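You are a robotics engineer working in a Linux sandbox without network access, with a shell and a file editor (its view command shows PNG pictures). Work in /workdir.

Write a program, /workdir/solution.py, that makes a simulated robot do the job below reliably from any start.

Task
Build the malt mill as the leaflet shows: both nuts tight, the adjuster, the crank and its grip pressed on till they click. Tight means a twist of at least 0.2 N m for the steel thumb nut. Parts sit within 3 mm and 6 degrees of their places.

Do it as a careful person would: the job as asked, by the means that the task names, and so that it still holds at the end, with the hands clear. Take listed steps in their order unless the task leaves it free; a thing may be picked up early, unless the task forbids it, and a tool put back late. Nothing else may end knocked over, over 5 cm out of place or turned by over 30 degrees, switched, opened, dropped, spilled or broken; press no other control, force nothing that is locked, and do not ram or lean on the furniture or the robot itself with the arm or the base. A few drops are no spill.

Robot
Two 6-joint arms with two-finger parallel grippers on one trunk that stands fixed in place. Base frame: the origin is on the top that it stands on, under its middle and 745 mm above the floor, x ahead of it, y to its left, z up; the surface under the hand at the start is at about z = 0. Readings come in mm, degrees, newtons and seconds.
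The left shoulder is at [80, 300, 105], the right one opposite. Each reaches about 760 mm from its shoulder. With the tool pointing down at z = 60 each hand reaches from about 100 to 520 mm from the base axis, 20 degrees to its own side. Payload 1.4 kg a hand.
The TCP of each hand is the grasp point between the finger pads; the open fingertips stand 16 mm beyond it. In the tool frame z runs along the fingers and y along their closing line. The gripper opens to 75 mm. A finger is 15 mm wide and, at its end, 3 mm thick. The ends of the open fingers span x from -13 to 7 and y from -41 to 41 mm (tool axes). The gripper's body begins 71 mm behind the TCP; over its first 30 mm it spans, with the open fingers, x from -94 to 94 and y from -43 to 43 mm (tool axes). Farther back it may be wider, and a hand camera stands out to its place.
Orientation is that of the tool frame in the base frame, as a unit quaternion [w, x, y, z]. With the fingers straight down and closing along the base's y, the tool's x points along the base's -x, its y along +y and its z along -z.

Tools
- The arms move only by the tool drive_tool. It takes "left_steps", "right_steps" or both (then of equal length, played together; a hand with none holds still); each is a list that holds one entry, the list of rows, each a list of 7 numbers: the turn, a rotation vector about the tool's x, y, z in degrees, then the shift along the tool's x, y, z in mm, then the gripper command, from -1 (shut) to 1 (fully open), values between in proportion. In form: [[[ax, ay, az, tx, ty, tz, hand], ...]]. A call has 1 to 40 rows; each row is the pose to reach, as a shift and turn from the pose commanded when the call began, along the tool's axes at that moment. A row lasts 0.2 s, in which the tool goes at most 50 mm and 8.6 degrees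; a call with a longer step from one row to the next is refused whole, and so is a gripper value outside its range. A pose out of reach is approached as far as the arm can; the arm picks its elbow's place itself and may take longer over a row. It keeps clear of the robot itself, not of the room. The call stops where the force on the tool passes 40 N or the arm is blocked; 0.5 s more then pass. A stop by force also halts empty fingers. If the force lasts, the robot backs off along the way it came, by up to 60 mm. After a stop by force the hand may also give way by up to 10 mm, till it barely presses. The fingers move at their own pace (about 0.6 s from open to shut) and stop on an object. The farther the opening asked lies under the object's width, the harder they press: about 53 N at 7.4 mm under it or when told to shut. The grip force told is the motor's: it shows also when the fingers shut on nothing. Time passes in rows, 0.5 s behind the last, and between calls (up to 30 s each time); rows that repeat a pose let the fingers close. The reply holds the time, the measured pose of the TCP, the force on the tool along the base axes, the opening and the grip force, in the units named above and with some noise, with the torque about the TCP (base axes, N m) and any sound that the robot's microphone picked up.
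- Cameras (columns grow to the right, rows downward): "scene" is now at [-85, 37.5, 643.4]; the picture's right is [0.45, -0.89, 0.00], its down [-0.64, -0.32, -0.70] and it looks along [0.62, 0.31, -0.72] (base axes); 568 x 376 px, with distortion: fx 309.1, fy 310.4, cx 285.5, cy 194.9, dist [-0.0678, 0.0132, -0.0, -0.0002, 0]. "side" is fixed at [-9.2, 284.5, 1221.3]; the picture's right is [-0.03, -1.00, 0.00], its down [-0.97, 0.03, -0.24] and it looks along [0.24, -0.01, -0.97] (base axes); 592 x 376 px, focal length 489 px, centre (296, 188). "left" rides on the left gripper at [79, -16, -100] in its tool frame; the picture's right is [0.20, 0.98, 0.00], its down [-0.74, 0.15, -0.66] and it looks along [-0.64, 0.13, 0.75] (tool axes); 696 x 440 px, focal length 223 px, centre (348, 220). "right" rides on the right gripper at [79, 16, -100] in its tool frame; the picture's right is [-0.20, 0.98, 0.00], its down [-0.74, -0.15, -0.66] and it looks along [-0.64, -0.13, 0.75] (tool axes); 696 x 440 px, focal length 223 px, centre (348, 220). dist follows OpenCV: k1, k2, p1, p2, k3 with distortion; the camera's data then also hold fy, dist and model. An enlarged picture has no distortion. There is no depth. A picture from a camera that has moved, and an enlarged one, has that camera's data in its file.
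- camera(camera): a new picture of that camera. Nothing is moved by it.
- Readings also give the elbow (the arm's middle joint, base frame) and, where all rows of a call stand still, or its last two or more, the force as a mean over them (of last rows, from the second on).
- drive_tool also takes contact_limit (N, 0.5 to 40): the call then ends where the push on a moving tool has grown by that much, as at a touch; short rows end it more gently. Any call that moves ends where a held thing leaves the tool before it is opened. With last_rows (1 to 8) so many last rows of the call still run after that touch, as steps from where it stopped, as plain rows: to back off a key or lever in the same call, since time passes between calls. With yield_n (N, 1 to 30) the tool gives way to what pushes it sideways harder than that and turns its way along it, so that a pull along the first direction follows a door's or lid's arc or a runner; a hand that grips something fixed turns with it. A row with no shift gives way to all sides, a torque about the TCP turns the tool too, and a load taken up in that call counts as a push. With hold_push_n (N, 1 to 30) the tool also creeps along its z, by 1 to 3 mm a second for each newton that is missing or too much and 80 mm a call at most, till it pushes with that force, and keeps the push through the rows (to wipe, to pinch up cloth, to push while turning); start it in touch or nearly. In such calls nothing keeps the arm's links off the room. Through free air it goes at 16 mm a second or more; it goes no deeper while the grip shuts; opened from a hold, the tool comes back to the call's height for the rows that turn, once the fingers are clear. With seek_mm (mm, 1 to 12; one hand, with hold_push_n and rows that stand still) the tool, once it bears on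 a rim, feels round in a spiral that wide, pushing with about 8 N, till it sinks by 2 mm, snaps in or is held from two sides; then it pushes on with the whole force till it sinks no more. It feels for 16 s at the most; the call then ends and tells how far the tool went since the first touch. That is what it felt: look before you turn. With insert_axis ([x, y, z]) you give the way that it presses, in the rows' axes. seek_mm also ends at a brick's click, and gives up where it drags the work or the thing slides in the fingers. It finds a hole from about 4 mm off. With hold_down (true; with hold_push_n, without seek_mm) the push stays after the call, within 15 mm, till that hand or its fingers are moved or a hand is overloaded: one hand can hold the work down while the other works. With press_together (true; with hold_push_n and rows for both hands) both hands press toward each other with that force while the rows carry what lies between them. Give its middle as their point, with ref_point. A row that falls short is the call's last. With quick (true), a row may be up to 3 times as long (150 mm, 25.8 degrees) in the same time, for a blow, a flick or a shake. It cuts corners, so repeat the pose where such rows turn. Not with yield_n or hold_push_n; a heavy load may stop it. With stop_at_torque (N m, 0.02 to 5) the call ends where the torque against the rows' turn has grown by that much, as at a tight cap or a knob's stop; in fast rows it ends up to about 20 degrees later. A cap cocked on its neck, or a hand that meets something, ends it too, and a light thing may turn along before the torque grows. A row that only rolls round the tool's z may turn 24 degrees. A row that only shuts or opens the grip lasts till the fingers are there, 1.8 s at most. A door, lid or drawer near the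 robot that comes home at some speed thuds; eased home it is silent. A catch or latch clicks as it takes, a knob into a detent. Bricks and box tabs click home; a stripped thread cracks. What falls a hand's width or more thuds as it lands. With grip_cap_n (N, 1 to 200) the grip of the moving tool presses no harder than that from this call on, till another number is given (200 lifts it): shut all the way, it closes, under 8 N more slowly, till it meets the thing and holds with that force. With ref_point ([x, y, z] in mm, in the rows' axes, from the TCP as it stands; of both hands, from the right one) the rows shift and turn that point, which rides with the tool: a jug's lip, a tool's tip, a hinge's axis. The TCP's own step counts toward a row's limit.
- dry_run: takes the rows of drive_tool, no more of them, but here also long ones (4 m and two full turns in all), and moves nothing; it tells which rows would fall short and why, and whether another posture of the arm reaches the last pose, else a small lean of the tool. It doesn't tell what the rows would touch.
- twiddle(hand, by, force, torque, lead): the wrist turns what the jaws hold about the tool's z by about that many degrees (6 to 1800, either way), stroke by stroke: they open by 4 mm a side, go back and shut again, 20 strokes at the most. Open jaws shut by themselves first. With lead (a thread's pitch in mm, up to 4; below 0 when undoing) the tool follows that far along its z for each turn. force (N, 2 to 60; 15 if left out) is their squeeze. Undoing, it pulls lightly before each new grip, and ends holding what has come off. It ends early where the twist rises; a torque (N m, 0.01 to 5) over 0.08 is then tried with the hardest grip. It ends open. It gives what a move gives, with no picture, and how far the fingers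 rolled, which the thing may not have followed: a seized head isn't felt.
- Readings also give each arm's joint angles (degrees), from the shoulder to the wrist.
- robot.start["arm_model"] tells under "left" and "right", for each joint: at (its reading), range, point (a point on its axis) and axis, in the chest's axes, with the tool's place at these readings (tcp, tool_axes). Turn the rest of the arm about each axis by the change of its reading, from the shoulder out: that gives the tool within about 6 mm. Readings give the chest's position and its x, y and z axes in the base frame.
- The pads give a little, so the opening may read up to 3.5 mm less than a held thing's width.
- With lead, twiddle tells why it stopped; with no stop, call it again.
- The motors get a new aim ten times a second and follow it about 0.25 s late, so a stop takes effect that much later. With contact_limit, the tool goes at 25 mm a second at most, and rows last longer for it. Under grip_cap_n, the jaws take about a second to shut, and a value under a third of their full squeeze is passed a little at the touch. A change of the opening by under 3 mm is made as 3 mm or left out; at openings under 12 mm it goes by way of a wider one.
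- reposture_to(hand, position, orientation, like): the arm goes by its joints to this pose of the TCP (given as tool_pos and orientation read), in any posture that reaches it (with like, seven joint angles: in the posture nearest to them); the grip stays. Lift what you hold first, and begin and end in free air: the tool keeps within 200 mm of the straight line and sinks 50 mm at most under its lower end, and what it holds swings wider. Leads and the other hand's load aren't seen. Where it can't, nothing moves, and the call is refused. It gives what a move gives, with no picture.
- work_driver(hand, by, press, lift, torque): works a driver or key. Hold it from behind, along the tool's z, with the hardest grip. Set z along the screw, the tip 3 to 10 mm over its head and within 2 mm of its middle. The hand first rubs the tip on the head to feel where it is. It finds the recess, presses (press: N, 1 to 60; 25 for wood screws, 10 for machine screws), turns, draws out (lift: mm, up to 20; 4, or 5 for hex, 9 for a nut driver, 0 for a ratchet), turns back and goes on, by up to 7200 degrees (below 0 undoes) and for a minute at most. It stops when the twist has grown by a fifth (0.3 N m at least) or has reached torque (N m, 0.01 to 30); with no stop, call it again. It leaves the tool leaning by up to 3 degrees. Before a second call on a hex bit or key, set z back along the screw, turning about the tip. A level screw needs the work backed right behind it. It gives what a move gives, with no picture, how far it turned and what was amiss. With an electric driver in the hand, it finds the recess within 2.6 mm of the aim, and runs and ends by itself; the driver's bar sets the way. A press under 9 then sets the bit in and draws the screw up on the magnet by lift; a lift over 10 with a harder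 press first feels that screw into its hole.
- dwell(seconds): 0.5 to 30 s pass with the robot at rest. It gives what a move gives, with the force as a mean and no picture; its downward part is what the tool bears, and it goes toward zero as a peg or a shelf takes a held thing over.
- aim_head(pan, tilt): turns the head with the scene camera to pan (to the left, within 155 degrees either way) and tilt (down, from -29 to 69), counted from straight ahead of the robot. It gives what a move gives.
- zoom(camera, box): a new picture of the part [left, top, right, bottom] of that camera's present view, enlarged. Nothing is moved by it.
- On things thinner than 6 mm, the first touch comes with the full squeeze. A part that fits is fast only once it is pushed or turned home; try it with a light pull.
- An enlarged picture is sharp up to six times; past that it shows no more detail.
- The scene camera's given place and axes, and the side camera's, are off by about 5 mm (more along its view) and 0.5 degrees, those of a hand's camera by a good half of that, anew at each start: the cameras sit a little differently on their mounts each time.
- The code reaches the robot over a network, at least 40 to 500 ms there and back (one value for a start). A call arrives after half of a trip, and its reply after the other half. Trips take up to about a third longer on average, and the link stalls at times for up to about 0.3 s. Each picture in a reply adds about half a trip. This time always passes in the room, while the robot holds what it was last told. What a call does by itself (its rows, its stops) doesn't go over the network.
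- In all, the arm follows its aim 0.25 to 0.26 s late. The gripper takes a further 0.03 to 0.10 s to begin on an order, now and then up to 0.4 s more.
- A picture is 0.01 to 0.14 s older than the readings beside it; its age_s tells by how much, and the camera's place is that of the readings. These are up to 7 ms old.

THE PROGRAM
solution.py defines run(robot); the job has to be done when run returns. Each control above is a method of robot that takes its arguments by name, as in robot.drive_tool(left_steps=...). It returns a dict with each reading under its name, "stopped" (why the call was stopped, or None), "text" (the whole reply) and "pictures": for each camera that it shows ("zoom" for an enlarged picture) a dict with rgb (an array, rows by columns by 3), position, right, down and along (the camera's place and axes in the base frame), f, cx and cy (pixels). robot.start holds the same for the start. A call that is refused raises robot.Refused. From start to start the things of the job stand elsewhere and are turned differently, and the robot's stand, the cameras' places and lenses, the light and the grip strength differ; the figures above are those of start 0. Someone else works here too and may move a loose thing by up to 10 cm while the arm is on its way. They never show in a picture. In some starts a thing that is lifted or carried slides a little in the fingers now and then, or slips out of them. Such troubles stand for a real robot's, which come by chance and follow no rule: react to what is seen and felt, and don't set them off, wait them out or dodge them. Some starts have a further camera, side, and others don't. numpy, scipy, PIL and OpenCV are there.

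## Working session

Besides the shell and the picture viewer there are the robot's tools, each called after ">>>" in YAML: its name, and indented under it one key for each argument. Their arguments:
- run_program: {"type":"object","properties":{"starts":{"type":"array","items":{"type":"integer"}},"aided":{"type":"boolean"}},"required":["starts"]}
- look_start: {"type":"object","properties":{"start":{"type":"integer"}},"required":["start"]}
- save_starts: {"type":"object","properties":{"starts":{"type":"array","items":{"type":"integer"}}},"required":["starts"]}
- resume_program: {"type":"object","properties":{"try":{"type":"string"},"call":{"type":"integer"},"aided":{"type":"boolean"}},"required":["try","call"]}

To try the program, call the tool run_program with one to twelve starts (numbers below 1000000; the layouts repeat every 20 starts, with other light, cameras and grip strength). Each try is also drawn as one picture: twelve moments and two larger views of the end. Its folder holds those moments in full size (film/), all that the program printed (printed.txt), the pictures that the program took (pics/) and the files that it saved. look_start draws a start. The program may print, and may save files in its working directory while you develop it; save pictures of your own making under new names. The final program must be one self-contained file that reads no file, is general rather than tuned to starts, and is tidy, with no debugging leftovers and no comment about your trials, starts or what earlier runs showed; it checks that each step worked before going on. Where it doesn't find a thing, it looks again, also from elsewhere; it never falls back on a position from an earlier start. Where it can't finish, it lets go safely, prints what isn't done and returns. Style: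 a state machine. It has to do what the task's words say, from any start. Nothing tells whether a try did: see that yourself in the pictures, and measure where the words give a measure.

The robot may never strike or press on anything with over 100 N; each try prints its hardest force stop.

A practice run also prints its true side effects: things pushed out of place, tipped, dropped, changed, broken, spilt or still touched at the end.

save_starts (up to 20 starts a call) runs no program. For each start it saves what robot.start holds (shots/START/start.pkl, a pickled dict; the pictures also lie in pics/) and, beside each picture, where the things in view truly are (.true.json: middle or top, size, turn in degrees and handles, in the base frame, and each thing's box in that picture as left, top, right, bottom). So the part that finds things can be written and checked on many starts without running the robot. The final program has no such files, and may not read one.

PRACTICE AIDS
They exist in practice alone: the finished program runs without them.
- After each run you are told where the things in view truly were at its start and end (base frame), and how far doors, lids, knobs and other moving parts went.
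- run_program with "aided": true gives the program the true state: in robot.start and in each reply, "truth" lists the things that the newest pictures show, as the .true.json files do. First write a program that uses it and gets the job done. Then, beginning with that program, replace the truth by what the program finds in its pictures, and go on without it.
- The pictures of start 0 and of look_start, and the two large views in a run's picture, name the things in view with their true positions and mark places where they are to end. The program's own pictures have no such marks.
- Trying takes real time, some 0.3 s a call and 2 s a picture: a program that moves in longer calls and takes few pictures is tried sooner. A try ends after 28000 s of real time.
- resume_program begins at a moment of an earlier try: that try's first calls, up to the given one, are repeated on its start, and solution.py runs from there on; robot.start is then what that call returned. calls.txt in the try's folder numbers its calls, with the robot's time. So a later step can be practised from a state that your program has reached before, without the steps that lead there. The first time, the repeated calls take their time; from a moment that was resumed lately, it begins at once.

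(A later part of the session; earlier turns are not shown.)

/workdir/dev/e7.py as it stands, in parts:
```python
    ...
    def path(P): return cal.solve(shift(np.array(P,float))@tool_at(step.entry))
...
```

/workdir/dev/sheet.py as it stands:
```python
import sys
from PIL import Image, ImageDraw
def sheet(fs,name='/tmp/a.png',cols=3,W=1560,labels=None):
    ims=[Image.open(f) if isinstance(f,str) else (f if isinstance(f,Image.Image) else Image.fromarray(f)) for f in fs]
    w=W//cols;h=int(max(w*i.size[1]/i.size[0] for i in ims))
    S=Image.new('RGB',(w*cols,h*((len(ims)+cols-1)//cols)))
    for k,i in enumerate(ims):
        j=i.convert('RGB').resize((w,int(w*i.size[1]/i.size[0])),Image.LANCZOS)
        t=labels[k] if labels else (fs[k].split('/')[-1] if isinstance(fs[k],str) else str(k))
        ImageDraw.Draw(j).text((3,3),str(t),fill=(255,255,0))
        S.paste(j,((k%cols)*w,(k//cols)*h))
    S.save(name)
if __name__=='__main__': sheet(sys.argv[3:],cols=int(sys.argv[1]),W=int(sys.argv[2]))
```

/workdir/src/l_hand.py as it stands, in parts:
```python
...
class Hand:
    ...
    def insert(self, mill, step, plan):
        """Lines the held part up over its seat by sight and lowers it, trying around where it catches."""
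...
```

```bash
cd /workdir/runs/040_start912/pics; python /workdir/dev/sheet.py 6 1800 $(for n in 716 717 719 727 728 730 736 743 744 746 765 766 768 778 779 781 786 794 795 797 822 823 825 893 894 896 898 903 908 920 921 923 932 933 935 940 942 949 950 952; do echo ${n}_zoom.png; done); python -c "
from PIL import Image;print(Image.open('/tmp/a.png').size)"; cd ..; awk '$2>1190' calls.txt | awk '{printf "%s:%s:%s ",$1,$2,substr($4,1,4)}'
```

```text
(1800, 1323)
589:1190.2:driv 590:1190.4:zoom 591:1199.4:driv 592:1200.8:driv 593:1201.0:zoom 594:1203.3:driv 595:1203.5:zoom 596:1203.7:zoom 597:1205.7:driv 598:1207.3:driv 599:1209.0:driv 600:1210.6:driv 601:1212.3:driv 602:1213.9:driv 603:1215.5:driv 604:1217.3:driv 605:1219.0:driv 606:1220.6:driv 607:1222.2:driv 608:1223.9:driv 609:1225.7:driv 610:1225.8:zoom 611:1226.0:zoom 612:1228.0:driv 613:1229.7:driv 614:1231.3:driv 615:1233.0:driv 616:1234.8:driv 617:1236.5:driv 618:1238.2:driv 619:1239.9:driv 620:1241.5:driv 621:1243.2:driv 622:1245.0:driv 623:1246.7:driv 624:1248.4:driv 625:1250.0:driv 626:1251.6:driv 627:1253.3:driv 628:1254.9:driv 629:1256.5:driv 630:1258.2:driv 631:1259.8:driv 632:1261.4:driv 633:1263.0:driv 634:1264.7:driv 635:1266.5:driv 636:1268.2:driv 637:1269.8:driv 638:1271.4:driv 639:1273.1:driv 640:1274.7:driv 641:1276.3:driv 642:1277.6:driv 643:1278.8:driv 644:1280.4:driv 645:1282.6:driv 646:1284.0:driv 647:1286.0:driv 648:1289.0:driv 649:1289.1:zoom 650:1289.3:zoom 651:1294.0:driv 652:1294.2:zoom 653:1294.3:zoom 654:1298.0:driv 655:1298.1:zoom 656:1328.8:driv 657:1330.9:driv 658:1334.8:driv 659:1334.9:zoom 660:1339.9:driv 661:1340.1:zoom 662:1344.8:driv 663:1344.9:zoom 664:1345.1:zoom 665:1349.2:driv 666:1349.4:zoom 667:1380.3:driv 668:1382.2:driv 669:1386.3:driv 670:1386.4:zoom 671:1391.2:driv 672:1391.4:zoom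 673:1396.8:driv 674:1396.9:zoom 675:1397.1:zoom 676:1401.0:driv 677:1401.2:zoom 678:1435.5:driv 679:1437.6:driv 680:1438.6:driv 681:1439.6:driv 682:1439.7:zoom 683:1441.3:driv 684:1442.7:driv 685:1447.1:driv 686:1448.5:driv 687:1450.6:driv 688:1452.8:driv 689:1453.0:zoom 690:1453.2:zoom 691:1456.2:driv 692:1456.4:zoom 693:1459.5:driv 694:1461.5:driv 695:1465.7:driv 696:1465.8:zoom 697:1470.6:driv 698:1470.7:zoom 699:1472.1:driv 700:1475.2:driv 701:1475.3:zoom 702:1478.7:driv 703:1478.8:zoom 704:1486.0:driv 705:1486.1:zoom 706:1489.1:driv 707:1489.2:zoom 708:1493.1:driv 709:1493.2:zoom 710:1502.1:driv 711:1502.2:zoom 712:1502.4:zoom 713:1507.6:driv 714:1507.8:zoom 715:1538.4:driv 716:1540.5:driv 717:1549.2:driv 718:1551.2:driv 719:1551.4:zoom 720:1555.7:driv 721:1555.8:zoom 722:1564.7:driv 723:1564.8:zoom 724:1565.0:zoom 725:1568.6:driv 726:1568.7:zoom 727:1603.2:driv 728:1605.3:driv 729:1606.3:driv 730:1607.3:driv 731:1607.4:zoom 732:1609.0:driv 733:1610.5:driv 734:1613.7:driv 735:1615.0:driv 736:1617.1:driv 737:1619.7:driv 738:1619.9:zoom 739:1620.1:zoom 740:1623.1:driv 741:1623.3:zoom 742:1626.5:driv 743:1628.5:driv 744:1632.8:driv 745:1632.9:zoom 746:1637.7:driv 747:1637.9:zoom 748:1639.3:driv 749:1642.8:driv 750:1643.0:zoom 751:1645.7:driv 752:1645.9:zoom 753:1652.4:driv 754:1652.5:zoom 755:1655.0:driv 756:1655.2:zoom 757:1663.9:driv 758:1665.1:driv 759:1665.3:zoom 760:1671.7:driv 761:1671.8:zoom 762:1672.0:zoom 763:1676.0:driv 764:1676.2:zoom 765:1682.5:driv 766:1682.6:zoom 767:1682.8:zoom 768:1685.4:driv 769:1685.5:zoom 770:1716.4:driv 771:1718.4:driv 772:1722.8:driv 773:1722.9:zoom 774:1728.1:driv 775:1728.2:zoom 776:1729.7:driv 777:1733.2:driv 778:1733.3:zoom 779:1736.1:driv 780:1736.2:zoom 781:1739.2:driv 782:1739.3:zoom 783:1742.1:driv 784:1742.2:zoom 785:1745.2:driv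 786:1745.3:zoom 787:1748.3:driv 788:1748.5:zoom 789:1751.4:driv 790:1751.5:zoom 791:1754.6:driv 792:1754.7:zoom 793:1757.3:driv 794:1757.4:zoom 795:1760.2:driv 796:1760.3:zoom 797:1763.1:driv 798:1763.3:zoom 799:1770.8:driv 800:1770.9:zoom 801:1773.4:driv 802:1773.5:zoom 803:1776.5:driv 804:1776.7:zoom 805:1779.6:driv 806:1779.7:zoom 807:1788.5:driv 808:1789.9:driv 809:1790.0:zoom 810:1793.0:driv 811:1793.1:zoom 812:1796.0:driv 813:1796.2:zoom 814:1818.1:driv 815:1818.2:zoom 816:1818.4:zoom 817:1822.6:driv 818:1822.7:zoom 819:1827.6:driv 820:1827.7:zoom 821:1827.8:zoom 822:1832.7:driv 823:1832.8:zoom 824:1838.1:driv 825:1838.2:zoom 826:1838.4:zoom 827:1843.2:driv 828:1843.3:zoom 829:1860.2:driv 830:1860.3:zoom 831:1860.5:zoom 832:1864.7:driv 833:1864.9:zoom 834:1875.0:driv 835:1875.2:zoom 836:1875.4:zoom 837:1878.4:driv 838:1878.5:zoom 839:1911.3:driv 840:1911.5:zoom 841:1913.6:driv 842:1914.6:driv 843:1915.6:driv 844:1915.8:zoom 845:1917.9:driv 846:1918.9:driv 847:1920.0:driv 848:1921.0:driv 849:1921.1:zoom 850:1922.5:driv 851:1923.6:driv 852:1924.5:driv 853:1925.3:repo 854:1926.4:driv 855:1928.9:driv 856:1934.0:driv 857:1934.2:zoom 858:1939.5:driv 859:1939.6:zoom 860:1943.8:driv 861:1943.9:zoom 862:1944.1:zoom 863:1948.0:driv 864:1948.1:zoom 865:1977.4:driv 866:1979.5:driv 867:1988.2:driv 868:1990.8:driv 869:1991.0:zoom 870:1999.1:driv 871:1999.2:zoom 872:2004.9:driv 873:2005.0:zoom 874:2005.2:zoom 875:2008.3:driv 876:2008.4:zoom 877:2043.9:driv 878:2046.0:driv 879:2047.1:driv 880:2047.2:zoom 881:2048.4:dwel 882:2048.5:zoom 883:2050.1:driv 884:2051.5:driv 885:2054.9:driv 886:2056.2:driv 887:2058.2:driv 888:2060.6:driv 889:2060.8:zoom 890:2060.9:zoom 891:2064.0:driv 892:2064.1:zoom 893:2067.1:repo 894:2069.1:driv 895:2077.8:driv 896:2077.9:zoom 
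```

View /tmp/a.png

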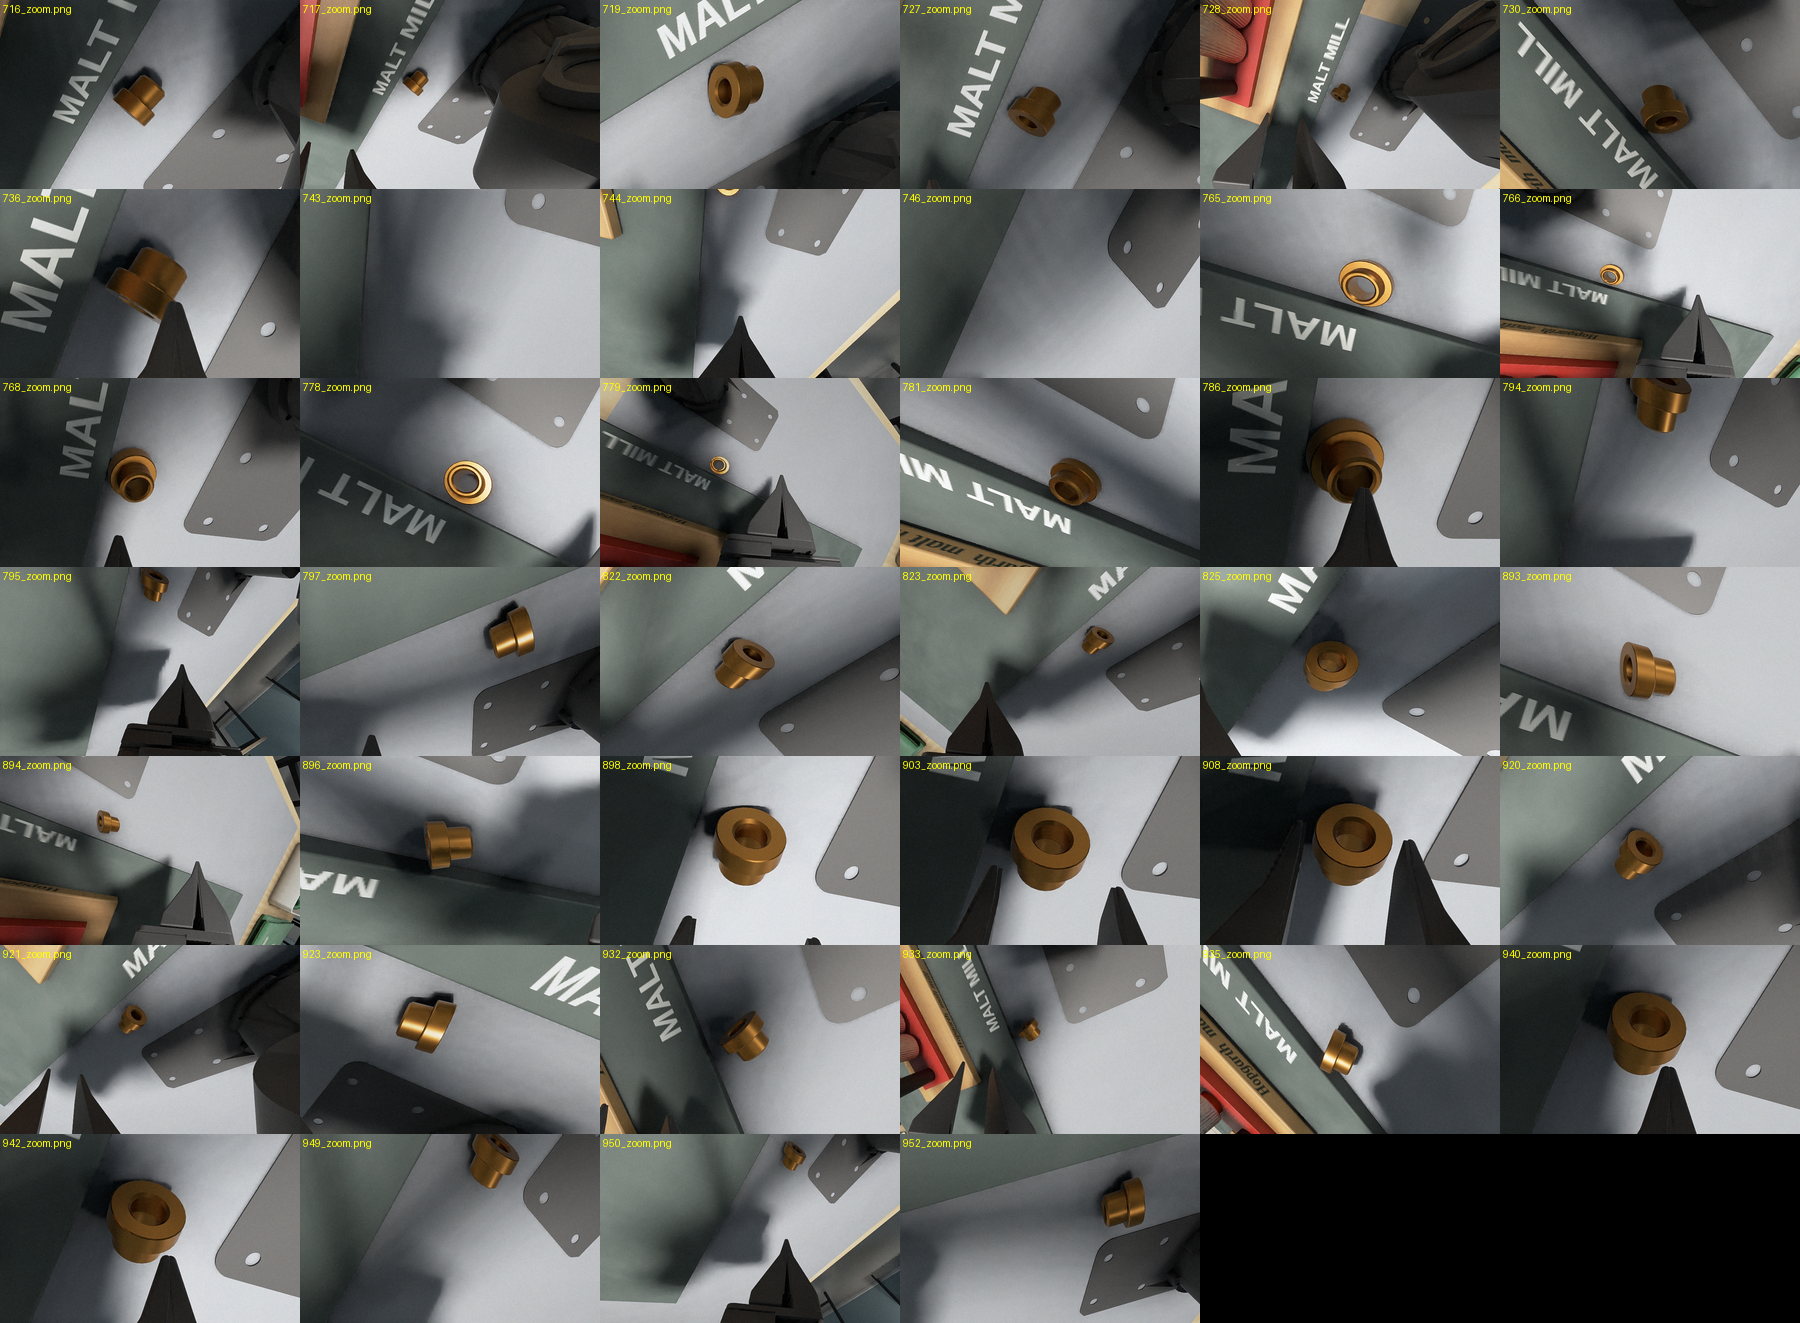

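```bash
cd /workdir/runs/040_start909/pics; python - <<'E'
import glob,sys
sys.path.insert(0,'/workdir/dev')
from sheet import sheet
fs=sorted(glob.glob('*_zoom.png'),key=lambda f:int(f.split('_')[0]))
print(len(fs))
sheet(fs[140:188:2],cols=6,W=1680)
E
```

```text
331
```

View /tmp/a.png

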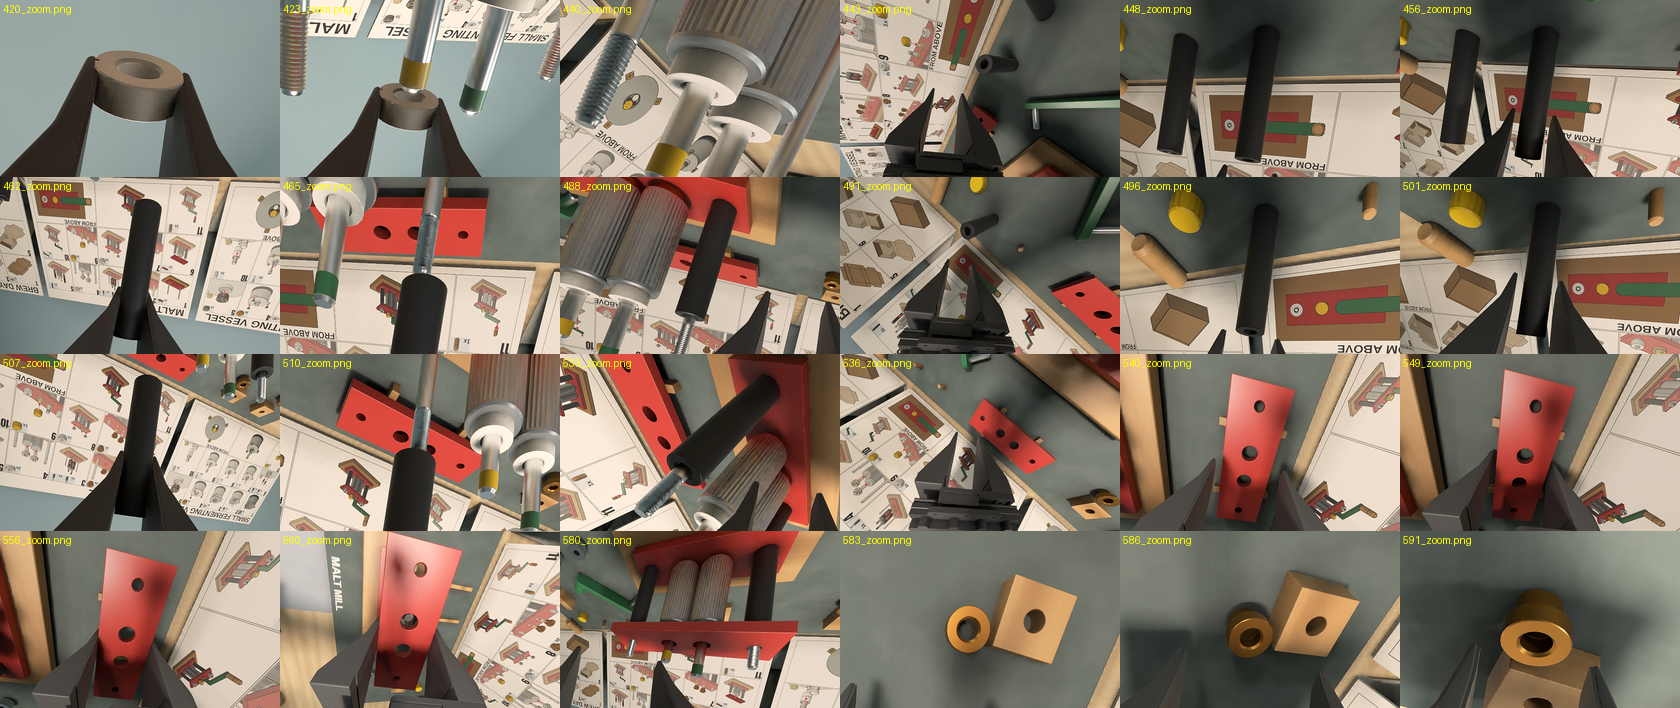

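```bash
cd /workdir; sed -n 644,1193p solution.py
```

```text
# ---------------------------------------------------------------- the things of the job

MAT_TOP, MILL_FLOOR = 12.0, 29.6
ROLLER_X, ROD_X, ROD_TOP, CRANK_ARM = 16.5, 60.0, 123.2, 100.0
PLATE_SEAT, CRANK_SEAT, CRANK_PIN = np.array([[0, 0, 93], [ROLLER_X, 0, 118], [CRANK_ARM, 0, 32]])


@dataclass
class Band:
    """A stretch where the fingers can hold a part. It runs along z of its frame, and they close along y."""
    width: float
    low: float
    high: float
    frame: np.ndarray = field(default_factory=lambda: np.eye(4))


@dataclass(eq=False)
class Kind:
    """A sort of thing. A part's frame lies under its middle as it sits in the mill, with z up."""
    name: str
    shape: Shape
    colour: tuple = ()
    bands: tuple = ()
    lies: tuple = ((0, 0),)  # the turns about x and y in which it can come to rest
    weight: float = 0.1
    centre: tuple = (0, 0, 8)
    is_round: bool = True
    reversible: bool = False
    stages: tuple = ((0, 0), (0, 90))  # the turns in which it may be put down on the way
    tip: tuple = ()  # the z from which on it has another colour, and that colour
    crown: tuple = (8.5, 0, 16)  # where a fingertip can press on it

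    @cached_property
    def middle(self):
        return self.shape.corners.mean(0)

    @property
    def is_small(self):
        return self.shape.size < 45

    def resting(self, turns):
        """The pose in which it rests with these turns, with its middle over the origin."""
        frame = turn(1, turns[1]) @ turn(0, turns[0])
        points = apply(frame, self.shape.edges(np.zeros(3), 2)[0])
        return shift([*-(points.min(0) + points.max(0))[:2] / 2, -points[:, 2].min()]) @ frame


@dataclass(eq=False)
class Thing:
    kind: Kind
    frame: np.ndarray

    @property
    def is_block(self):
        return self.kind.name == "block"

    def corners(self):
        return apply(self.frame, self.kind.shape.corners)

    def middle(self):
        return self.corners().mean(0)

    def surround(self, margin):
        """Points around the thing, a margin away, and within it."""
        out = self.kind.shape.corners - self.kind.middle
        return apply(self.frame, self.kind.middle + np.r_[out + margin * np.sign(out), out / 2])

    def skin(self):
        return apply(self.frame, self.kind.shape.skin)

    def overlaps(self, other):
        """Whether it takes the room of a part, or lies deeper in a fixture than a poorly seen height explains."""
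        if not self.is_near(other, 0):
            return False
        depth = -min(np.quantile(a.distance(b.skin()), 0.1) for a, b in ((self, other), (other, self)))
        return depth > 4.5 or other.kind in PARTS and (depth > 1.5 or length(self.middle() - other.middle()) < 12)

    def resembles(self, other):
        return (self.kind is other.kind and length(self.middle() - other.middle()) < 8
                and angle_between(self.frame[:3, 2], other.frame[:3, 2]) < 25)

    def is_near(self, other, reach):
        mine, others = self.corners(), other.corners()
        return np.all(mine.min(0) < others.max(0) + reach) and np.all(others.min(0) < mine.max(0) + reach)

    def gap(self, others):
        """How far the thing is from touching the table or any of the others; negative inside them."""
        skin = self.skin()
        return min([skin[:, 2].min()] + [other.distance(skin).min() for other in others
                                         if not other.is_block and self.is_near(other, 20)])

    def dropped(self, others):
        """The thing lowered or raised to the nearest rest; the others may lie under it, on it or against its side."""
        rests = []
        for supports in (others, [other for other in others if other.kind not in PARTS], []):
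            thing = replace(self, frame=shift(14 * UP) @ self.frame)
            for _ in range(4):
                thing.frame = shift(-np.clip(thing.gap(supports), -4, 40) * UP) @ thing.frame
            rests += [thing] if not rests or thing.gap(others) > -4 else []
        return min(rests, key=lambda rest: abs(rest.frame - self.frame)[2, 3])

    def distance(self, points):
        return self.kind.shape.distance(apply(inverse(self.frame), points))


def roller(name, top, tip):
    shape = Shape().lathe([(4, 0), (5, 1), (5, 16), (15, 16), (16, 17), (16, 91), (15, 92), (5, 92),
                           (5, top - 1), (4, top)])
    shape.flutes = list(apply(spins(40), [[16, 0, 20], [16, 0, 88]]))
    return Kind(name, shape, (122, 122, 114), (Band(32, 17, 91), Band(10, 92, top - 1)), ((0, 0), (0, 90)),
                weight=5.0, centre=(0, 0, 57), stages=((0, 90),), tip=(top - 10, tip), crown=(0, 0, top))


def base_shape():
    shape = Shape().box((0, 0, -20), (199.6, 109.8, 14))
    shape.box((0, 0, -6.5), (155.7, 53.7, 13), [(side * ROLLER_X, 0, 8.2) for side in (-1, 1)])
    for side in (-1, 1):
        shape.lathe([(3.95, 0), (3.95, ROD_TOP - 1), (2.9, ROD_TOP)], (side * ROD_X, 0))
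    return shape


def crank_shape():
    end = CRANK_ARM + 10.6
    shape = Shape().lathe([(10.4, 0), (10.4, 24)], bore=[(5.5, 0), (5.5, 18)])
    shape.box((end / 2, 0, 28), (end, 21.6, 8), axes=(0,)).lathe([(10.8, 24), (10.8, 32)], arc=(90, 270))
    shape.lines += [np.array([(end, -8, z), (end, 8, z)]) for z in (24, 32)]
    return shape.lathe([(3.4, 32), (3.4, 66.6), (2.6, 67.6)], (CRANK_ARM, 0))


def plate_shape():
    holes = [(side * x, 0, radius) for side in (-1, 1) for x, radius in ((ROLLER_X, 8.2), (ROD_X, 4.6))]
    return Shape().box((0, 0, 5), (155.7, 53.7, 9.7), holes)


def turned(profile, bore):
    return Shape().lathe(profile, bore=bore)


ANY_WAY = (0, 0), (0, 90), (0, 180)
BASE = Kind("base", base_shape(), is_round=False)
BUSH = Kind("bush", turned([(8, 0), (8, 9), (11, 9), (11, 16)], [(5.3, 0), (5.3, 15), (6.3, 16)]),
            (126, 100, 59), (Band(22, 9, 16), Band(16, 1, 9)), ((0, 0), (0, 72), (0, 90), (0, 180)),
            stages=((0, 0), (0, 90), (0, 105)), crown=(10, 0, 16))
LONG_ROLLER, SHORT_ROLLER = roller("long roller", 145, (75, 120, 82)), roller("short roller", 133, (175, 155, 60))
ROLLERS = LONG_ROLLER, SHORT_ROLLER
RING = Kind("ring", turned([(11.5, 0), (11.5, 8.5)], [(5.4, 0), (5.4, 8.5)]), (182, 182, 173), (Band(23, 0, 8.5),),
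            ((0, 0), (0, 40), (0, 90)), centre=(0, 0, 4.25), reversible=True, crown=(8.5, 0, 8.5))
TUBE = Kind("tube", turned([(9.9, 0), (9.9, 93)], [(5.2, 0), (5.2, 93)]), (37, 40, 37), (Band(20, 0, 93),),
            ((0, 0), (0, 90)), weight=0.3, centre=(0, 0, 46.5), reversible=True, crown=(7.5, 0, 93))
PLATE = Kind("end plate", plate_shape(), (188, 69, 59), (Band(54, -24, 24, shift([0, 0, 5]) @ turn(1, 90)),),
             weight=2.0, centre=(0, 0, 5), is_round=False, stages=((0, 0),), crown=(40, 0, 10))
NUT = Kind("nut", turned([(8, 0), (8, 5), (11.7, 5), (11.7, 16)], [(4.25, 0), (4.25, 16)]), (73, 80, 76),
           (Band(23.6, 5, 16),), ANY_WAY, weight=0.4)
ADJUSTER = Kind("adjuster", turned([(11.55, 0), (11.55, 14.6), (10.5, 16)], [(5.2, 0), (5.2, 12)]), (165, 140, 47),
                (Band(23, 0, 14.8),), ANY_WAY, crown=(0, 0, 16))
CRANK = Kind("crank", crank_shape(), (53, 82, 60),
             (Band(22, 0, 32), Band(21.2, 0, 23, turn(2, 90)),
              Band(6.8, 33, 67, shift([CRANK_ARM, 0, 0]) @ turn(2, 90)),
              Band(8, 12, 90, shift([0, 0, 28]) @ turn(1, 90) @ turn(2, 90))),
             ((0, 0), (90, 0), (-90, 0), (0, 15), (180, -20)), weight=0.7, centre=(42, 0, 26), is_round=False,
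             stages=((0, 15), (-90, 0)), tip=(36, (120, 126, 122)), crown=(0, 0, 32))
GRIP = Kind("grip", turned([(10.5, 0), (11.5, 1), (11.5, 36.4), (11.5, 55.6), (8.5, 60)], [(4.3, 0), (4.3, 36)]),
            (138, 109, 72), (Band(23, 1, 55.6),), ANY_WAY, weight=0.2, centre=(0, 0, 31))
PARTS = BUSH, LONG_ROLLER, SHORT_ROLLER, RING, TUBE, PLATE, NUT, ADJUSTER, CRANK, GRIP

STANDS, CRANK_REST = np.array([[100, 280.4, MAT_TOP], [100, 190.3, MAT_TOP]]), np.array([10, -283.5, MAT_TOP])


def bench_shape():
    """The mat, with the two roller stands, the crank's rest and the battens for the end plate."""
    shape = Shape().box((0, 0, MAT_TOP / 2), (320, 740, MAT_TOP)).box(CRANK_REST + 12 * UP, (44, 16, 24))
    for stand, side in zip(STANDS, (-1, 1)):
        shape.box(stand + 9 * UP, (34, 34, 18), [(*stand[:2], 5.5)]).box((100, 40 * side, MAT_TOP + 5), (66, 8, 10))
    return shape


BENCH = Kind("bench", bench_shape(), is_round=False)
BENCH_FROM_BASE = turn(2, -90) @ shift([45, 0, -MAT_TOP - MILL_FLOOR])


def block(low, high, frame=np.eye(4)):
    """A box-shaped space to keep out of."""
    return Thing(Kind("block", Shape().box(np.add(low, high) / 2, np.subtract(high, low))), frame)


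def surroundings(bench, parts=()):
    """The clutter beside the mat, the wall, and the leaning leaflets, set back where parts have pushed them."""
    things = [block((330, -800, 0), (400, 800, 900), bench),
              block((-500, -800, 0), (200, -465, 45), bench), block((-500, 525, 0), (200, 800, 70), bench)]
    for y in np.arange(-733, 590, 221):
        half = block((0, y, 0), (40, y + 221, 420), bench @ shift([184, 0, 0]) @ turn(1, 30))
        pushed = -min([0] + [half.distance(part.skin()).min() for part in parts])
        things.append(replace(half, frame=shift(1.2 * pushed * bench[:3, 0]) @ half.frame))
    return things


TRUNK = [block((-95, -60, 0), (50, 60, 800)), block((-100, -430, 0), (600, -235, 500))]


CLICK_PUSH, SEATED, STRAIGHT = 32.0, 1.4, 0.9
TIGHT, AMPLY_TIGHT = 0.23, 0.29  # N m


@dataclass(eq=False)
class Step:
    """A part's seat in the frame of the base, and how far above the seat the part begins to fit."""
    kind: Kind
    seat: tuple
    entry: float
    push: float = 8.0  # how hard it is pressed while it is held
    drop: float = 0.0  # how far above its seat it may be let go
    leans: tuple = ((0, 0),)  # how far it may lean on its seat and at the top of its way, the best first
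    catches: tuple = ()  # further heights at which it may catch
    slack: float = 4.0  # how far above its seat it may stop before it is pressed or screwed
    loose_host: Kind = None  # the part that it goes onto, while that can still sway
    clicks: bool = False


LEAFLET = (
    Step(BUSH, (ROLLER_X, 0, -9), 9, drop=3),
    Step(BUSH, (-ROLLER_X, 0, -9), 9, drop=3),
    Step(LONG_ROLLER, (ROLLER_X, 0, -9), 16),
    Step(SHORT_ROLLER, (-ROLLER_X, 0, -9), 16),
    Step(RING, (ROLLER_X, 0, 83), 53, drop=3, loose_host=LONG_ROLLER),
    Step(RING, (-ROLLER_X, 0, 83), 41, drop=3, loose_host=SHORT_ROLLER),
    Step(TUBE, (ROD_X, 0, 0), ROD_TOP),
    Step(TUBE, (-ROD_X, 0, 0), ROD_TOP),
    Step(PLATE, PLATE_SEAT, 43, leans=((2, 10), (4.5, 13), (6.3, 16)), catches=(31,)),
    Step(BUSH, (ROLLER_X, 0, 94), 42, drop=3, catches=(9,), loose_host=LONG_ROLLER),
    Step(BUSH, (-ROLLER_X, 0, 94), 30, drop=3, catches=(9,), loose_host=SHORT_ROLLER),
    Step(NUT, (ROD_X, 0, 103), 20.2, push=3, drop=7, slack=12),
    Step(NUT, (-ROD_X, 0, 103), 20.2, push=3, drop=7, slack=12),
    Step(ADJUSTER, (-ROLLER_X, 0, 112), 12, push=CLICK_PUSH, slack=7, clicks=True),
    Step(CRANK, CRANK_SEAT, 18, push=3, slack=7, clicks=True),
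    Step(GRIP, CRANK_SEAT + CRANK_PIN, 36, push=CLICK_PUSH, slack=7, loose_host=CRANK, clicks=True))


# ---------------------------------------------------------------- keeping clear of things

def finger_balls():
    """Balls (x, y, z, radius) that fill a finger whose inner face is y = 0."""
    balls = []
    for z in (14.5, 10, 5, -1, -8, -16, -25, -35, -47, -60):
        radius = np.interp(-z, [-14.5, 0, 20, 35, 50], [1.5, 2.8, 5, 8, 13])
        back = np.interp(-z, [-16, 0, 20, 35, 60], [-6, -18, -32, -55, -95]) + radius
        count = int((7.5 - radius - back) / max(4.5, 1.5 * radius)) + 2
        balls += [(x, radius, z, radius) for x in np.linspace(back, 7.5 - radius, count)]
    return np.array(balls)


FINGER_BALLS = finger_balls()
HAND_BALLS = np.array(
    [(x, y, -81, 13) for x in np.linspace(-86, -2, 6) for y in np.linspace(-34, 34, 5)]
    + [(-44, 0, -105, 35), (-44, 0, -130, 35), (-86, 0, -103, 24), (-44, 0, -166, 46), (87, -17, -110, 22)]
    + [(*point, 12) for point in np.linspace((-5, -2, -127), (70, -15, -109), 6)])
WRIST_BALLS = np.array([(50, 0, -74, 36), (73, 0, -74, 38), (45, 0, -30, 36)])
FOREARM_BALLS = np.array([(245, 0, 60, 50), (195, 0, 60, 40), (145, 0, 60, 40), (95, 0, 60, 40), (0, 0, 0, 55)])
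FAR = 40.0


def balls_around(shape):
    """Balls (x, y, z, radius) that roughly fill a shape."""
    balls = []
    for solid in shape.solids:
        radius = max(solid.half[0] if solid.is_round else solid.half.min(), 4)
        spans = np.maximum(solid.half - radius / 2, 0) * [not solid.is_round, not solid.is_round, 1]
        offsets = np.stack(grid(*[np.linspace(-span, span, int(2 * span / max(radius, 12)) + 1 + (span > 4))
                                  if span > 4 else [0] for span in spans]), 1)
        balls += [(*point, 1.15 * radius) for point in solid.centre + offsets]
    return np.array(balls)


def box_distance(points, centre, half):
    return length(np.maximum(np.abs(points - centre) - half, 0))


class Room:
    """The things that the arm and what it holds must keep clear of."""

    def __init__(self):
        self.calibration, self.things, self.held = Calibration(), [], None
        self.random = np.random.default_rng(0)
        self.shyness = 0.0  # how much farther the hand is kept from the arm since the robot has stopped there
        self.dislike = np.zeros((3, 3))  # weighs the tool's axes at random, so that a failed plan is not made again

    def without(self, part):
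        return [thing for thing in self.things if thing is not part]

    def balls(self, joints, opening, held):
        """The centres of the balls around the hand, its load and the forearm in each posture, and their radii."""
        shoulder, elbow, knuckle, _, tool = [self.calibration.foot @ frame for frame in link_frames(joints)]
        finger = FINGER_BALLS + [0, opening / 2, 0, 0]
        hand = [finger, finger * [1, -1, 1, 1], HAND_BALLS]
        if held:
            load = balls_around(held.kind.shape)
            hand.append(np.c_[apply(held.frame, load[:, :3]), load[:, 3]])
        hand = np.concatenate(hand)
        links = (tool, hand), (knuckle, WRIST_BALLS), (elbow, FOREARM_BALLS)
        centres = np.concatenate([apply(frame, balls[:, :3]) for frame, balls in links], 1)
        return centres, np.concatenate([balls[:, 3] for _, balls in links]), shoulder

    def own_gap(self, joints, opening, held):
        """The least gap between the hand and the arm's foot, shoulder and upper link, for each posture."""
        centres, radii, shoulder = self.balls(joints, opening, held)
        centres, radii = centres[:, :-len(FOREARM_BALLS)], radii[:-len(FOREARM_BALLS)]
        radii[:2 * len(FINGER_BALLS)] += 5
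        fixed, local = apply(inverse(self.calibration.foot), centres), apply(inverse(shoulder), centres)
        gaps = (box_distance(fixed, ARM_FOOT * [1, 1, 0], (22, 88, 47)) - 13,
                length(apply(turn(2, joints[:, 0]), fixed - ARM_FOOT) - [14, 0, -2]) - 50,
                box_distance(local, (4.5, 0, UPPER_ARM), (0, 10, UPPER_ARM - 20)) - 27)
        return (np.min(gaps, 0) - radii).min(1) - self.shyness

    def gaps(self, joints, opening, held=None, things=None):
        """The least gap to the table, to the arm itself and to each thing, for each posture.

        The robot keeps clear of itself by its readings, so the gap counts both as it is and as it is read.
        """
        centres, radii, _ = self.balls(joints, opening, held)
        gaps, folded = [(centres[..., 2] - radii).min(1), np.full(len(joints), FAR)], joints[:, 2] > 100
        if folded.any():
            read = self.calibration.command(joints[folded], Load())
            gaps[1][folded] = np.minimum(self.own_gap(joints[folded], opening, held) + 4,
                                         self.own_gap(read, opening, None))
        lowest, highest = (centres - radii[:, None]).min(1) - FAR, (centres + radii[:, None]).max(1) + FAR
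        for thing in self.things if things is None else things:
            corners, gap = thing.corners(), np.full(len(joints), FAR)
            near = np.all((lowest < corners.max(0)) & (highest > corners.min(0)), 1)
            if near.any():
                gap[near] = (thing.kind.shape.distance(apply(inverse(thing.frame), centres[near])) - radii).min(1)
            gaps.append(gap)
        return np.minimum(np.stack(gaps, 1), FAR)

    def clearance(self, joints, opening):
        return self.gaps(joints, opening, self.held).min(1)

    def way_out(self, tool, opening):
        """The postures along the best straight way from a tight pose of the tool into free space."""
        ways = [UP] + list(unit(apply(spins(45), [1, 0, 1]))) + list(unit(apply(spins(45), [1, 0, 0.2])))
        if not self.held:
            ways = [backing_way(tool), -tool[:3, 2]] + [unit(way - tool[:3, 1] * (way @ tool[:3, 1])) for way in ways]
        options, steps = [], np.arange(0, 121, 4.0)
        for rank, way in enumerate(ways):
            path = self.calibration.solve(shift(np.outer(steps, way)) @ tool)
            path = path[:max(np.argmin(np.r_[joint_room(path - self.calibration.errors[0]), -1] > 0), 1)]
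            gaps = self.gaps(path, opening, self.held)
            closer = np.cumsum(np.maximum(np.minimum(gaps[0], 3) - gaps, 0).sum(1))
            costs = 5 * closer + 2 * np.maximum(14 - gaps.min(1), 0) + 0.1 * np.abs(steps[:len(path)] - 32)
            options.append((costs.min() + min(rank, 2), path[:costs.argmin() + 1]))
        path = min(options, key=lambda option: option[0])[1]
        return np.concatenate([path[:1], path])

    def route(self, start, goal, opening):
        """A fine chain of postures from start to goal, and the clearance along it."""
        nodes, legs = np.array([start, goal]), {}
        ends = self.clearance(nodes, opening)

        def tightest(a, b):
            if (a, b) not in legs:
                path = np.linspace(nodes[a], nodes[b], int(spans[a, b] / 9) + 2)
                gaps = self.clearance(path, opening)
                excused = (ends - 1 + 0.15 * length(landmarks(path)[:, None] - marks[None, :2]).max(-1)).min(1)
                legs[a, b] = path, gaps, gaps[gaps < excused].min(initial=FAR)
            return legs[a, b][2]

        for attempt, margin in enumerate((10, 10, 9, 7, 6, 5, 4, 4)):
            marks = landmarks(nodes)
            spans = length(marks[:, None] - marks[None]).max(-1) + 25
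            for _ in range(100):
                costs = spans * (1 + spans / 300 * (attempt > 1))
                for (a, b), (_, _, gap) in legs.items():
                    costs[a, b] = np.inf if gap < margin else spans[a, b]
                before = dijkstra(costs, indices=0, return_predecessors=True)[1]
                if before[1] < 0:
                    break
                chain = [1]
                while chain[0]:
                    chain.insert(0, before[chain[0]])
                pairs = list(zip(chain, chain[1:]))
                if all(tightest(a, b) >= margin for a, b in pairs):
                    return [np.concatenate([legs[pair][index] for pair in pairs]) for index in (0, 1)]
            nodes = np.concatenate([nodes, self.waypoints(start, goal, opening, 1 + attempt / 2)] + [
                self.climb(end, opening) for end, gap in zip(nodes, ends) if attempt % 2 and gap < 25])
        raise Trouble("no free way for the arm")

    def waypoints(self, start, goal, opening, width):
        """Free postures above and around the straight way."""
        share = np.clip(self.random.uniform(-0.6, 1.6, (60, 1)), 0, 1)
        raised = self.random.uniform(0, 1, (60, 1)) * [0, -22, -14, 8, 0, 0] * width ** 0.5
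        scatter = self.random.normal(0, 1, (60, 6)) * [3, 3, 4, 8, 6, 8] * width
        joints = np.clip(start + share * (goal - start) + raised + scatter, WORK_MIN + 5, WORK_MAX - 5)
        return joints[self.clearance(joints, opening) > 15][:16]

    def climb(self, joints, opening):
        """Postures that lead from a tight one up into free space."""
        chain = [joints]
        for _ in range(15):
            steps = self.random.normal([0, -0.7, -0.5, 0.3, 0, 0], [0.5, 1, 1, 1.5, 1.5, 1.5], (40, 6))
            tries = np.clip(chain[-1] + steps, WORK_MIN + 4, WORK_MAX - 4)
            worth = np.minimum(self.clearance(tries, opening), 25) + 0.3 * forward(tries)[:, 2, 3]
            chain.append(tries[worth.argmax()])
        return chain[3::3]


def landmarks(joints):
    """Points that tell how far the hand moves between postures."""
    return apply(forward(joints), [[0, 0, 40], [87, -17, -110], [-95, 0, -80], [-44, 0, -200]])


# ---------------------------------------------------------------- moving the arm

OPEN, SHUT = 75.0, 0.0


class Arm:
    """Drives the left arm by its true joint angles, making up for its give under a load."""

    def __init__(self, robot, room):
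        self.robot, self.room, self.reply = robot, room, robot.start
        self.aim = self.reading = read_joints(robot.start)
        self.bias, self.ways = np.zeros(6), np.zeros(6)
        self.jaws, self.load, self.clicks = OPEN, Load(), 0
        self.astray = False  # whether the robot's aim may differ from the one that is kept here
        self.target = self.joints

    @property
    def stance(self):
        return Stance(self.reading - BACKLASH * self.ways, sum(joint_torques(self.reading, self.load)))

    @property
    def joints(self):
        return self.room.calibration.joints(self.stance)

    @property
    def tool(self):
        return self.room.calibration.tool(self.joints)

    @property
    def width(self):
        return self.reply["left_grip_width"]

    @property
    def push(self):
        """The upward force on the tool."""
        return self.reply["left_wrist_force"][2]

    @property
    def twist(self):
        """The torque on the tool about the upright through the TCP."""
        return self.reply["left_wrist_torque"][2]

    def call(self, control, **arguments):
        try:
            return getattr(self.robot, control)(**arguments)
        except self.robot.Refused as refusal:
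            self.astray = True
            raise Trouble(f"the robot refuses: {refusal}") from refusal

    def move(self, control, **arguments):
        self.reply = self.call(control, **arguments)
        self.reading = read_joints(self.reply)
        self.clicks += any(sound in self.reply["text"] for sound in ("click", "snap"))

    def reset(self):
        """Gives the robot a known aim at the place where the arm stands."""
        give = MOTOR_GIVE * joint_torques(self.reading, self.load)[1]
        aim = np.clip(self.reading - give, JOINT_MIN + 1, JOINT_MAX - 1)
        tool = forward(aim)
        orientation = np.roll(Rotation.from_matrix(tool[:3, :3]).as_quat(), 1)
        self.move("reposture_to", hand="left", position=tool[:3, 3].tolist(), orientation=orientation.tolist())
        self.aim, self.target, self.bias, self.astray = aim, self.joints, np.zeros(6), False

    def send(self, commands, jaws, quick):
        """Plays motor commands, one or more rows for each."""
        rows, last = [], self.aim
        for command, opening in zip(np.clip(commands, JOINT_MIN + 0.3, JOINT_MAX - 0.3), jaws):
            step = to_twist(inverse(forward(last)) @ forward(command))
            count = int(max(length(step[:3]) / (24 if quick else 7.5), length(step[3:]) / 45)) + 1
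            rows += [(joints, opening) for joints in np.linspace(last, command, count + 1)[1:]]
            last = command
        for first in range(0, len(rows), 40):
            back = inverse(forward(self.aim))
            steps = [[*to_twist(back @ forward(joints)).tolist(), 2 * float(opening) / OPEN - 1]
                     for joints, opening in rows[first:first + 40]]
            self.move("drive_tool", left_steps=[steps], quick=quick)
            self.aim, self.jaws = rows[first + len(steps) - 1]
            if self.reply["stopped"] or "out of reach" in self.reply["text"]:
                self.aim, self.target, self.astray = self.reading, self.joints, True
                self.room.shyness += 2.0 * ("robot's body" in self.reply["text"])
                raise Trouble(self.reply["stopped"] or "the arm falls short")

    def play(self, path, load=None, jaws=None, quick=False):
        """Goes through the postures, one for each row, while the load changes evenly to the given one."""
        path, load = np.atleast_2d(path), load or self.load
        if np.isnan(path).any():
            raise Trouble("out of reach")
        if self.astray:
            with suppress(Trouble):
                self.reset()
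        for step in np.diff(path, axis=0, prepend=[self.target]):
            self.ways = np.clip(self.ways + 5 * step, -1, 1)
        share = np.linspace(0, 1, len(path) + 1)[1:, None]
        commands = ((1 - share) * self.room.calibration.command(path, self.load)
                    + share * self.room.calibration.command(path, load))
        self.target, self.load = path[-1], load
        self.send(commands + self.bias, np.broadcast_to(self.jaws if jaws is None else jaws, len(path)), quick)

    def glide(self, path, clearance, fastest=45.0, **changes):
        """Follows a fine chain of postures, the slower the less room there is and the nearer its ends are."""
        steps = length(np.diff(landmarks(path), axis=0)).max(1) + 1e-6
        done = np.cumsum(steps) - steps / 2
        pace = np.minimum(4 + 0.8 * np.maximum(clearance, 0)[1:], 3 + 0.6 * np.minimum(done, steps.sum() - done))
        time = np.r_[0, np.cumsum(steps / np.minimum(pace, fastest))]
        times = np.r_[np.linspace(0, time[-1], int(time[-1]) + 2)[1:], time[-1]]
        self.play(np.stack([np.interp(times, time, angles) for angles in path.T], 1), **changes)

    def travel(self, goal, jaws=None):
        """Goes to a posture by a way that is clear of all things."""
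        self.bias = np.zeros(6)
        self.glide(*self.room.route(self.target, goal, max(self.width, jaws or 0)), jaws=jaws)

    def line(self, tool, count):
        """The postures along the straight line from the present target to a pose of the tool."""
        start = self.room.calibration.tool(self.target)
        twist = offset_from(tool, start)
        tools = np.array([nudge(start, twist * share) for share in np.linspace(0, 1, count)])
        path = self.room.calibration.solve(tools)
        if np.isnan(path).any():
            raise Trouble("out of reach")
        return path

    def slide(self, tool, fastest=12.0, **changes):
        """Goes straight to a pose of the tool."""
        self.glide(self.line(tool, 20), np.full(20, FAR), fastest, **changes)

    def lag(self, point=(0, 0, 0)):
        """How far a point of the tool lies off its target."""
        return apply(self.tool - self.room.calibration.tool(self.target), point)

    def settle(self, point=(0, 0, 0)):
        """Works off what is left between the target and the place that a point of the tool has got to."""
        for _ in range(3):
            if length(self.lag(point)) < 1.1:
                break
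            self.bias += 0.6 * (self.target - self.joints)
            self.play([self.target] * 2)

    def set_jaws(self, opening, load=None):
        self.play([self.target] * 3, load, opening)
```

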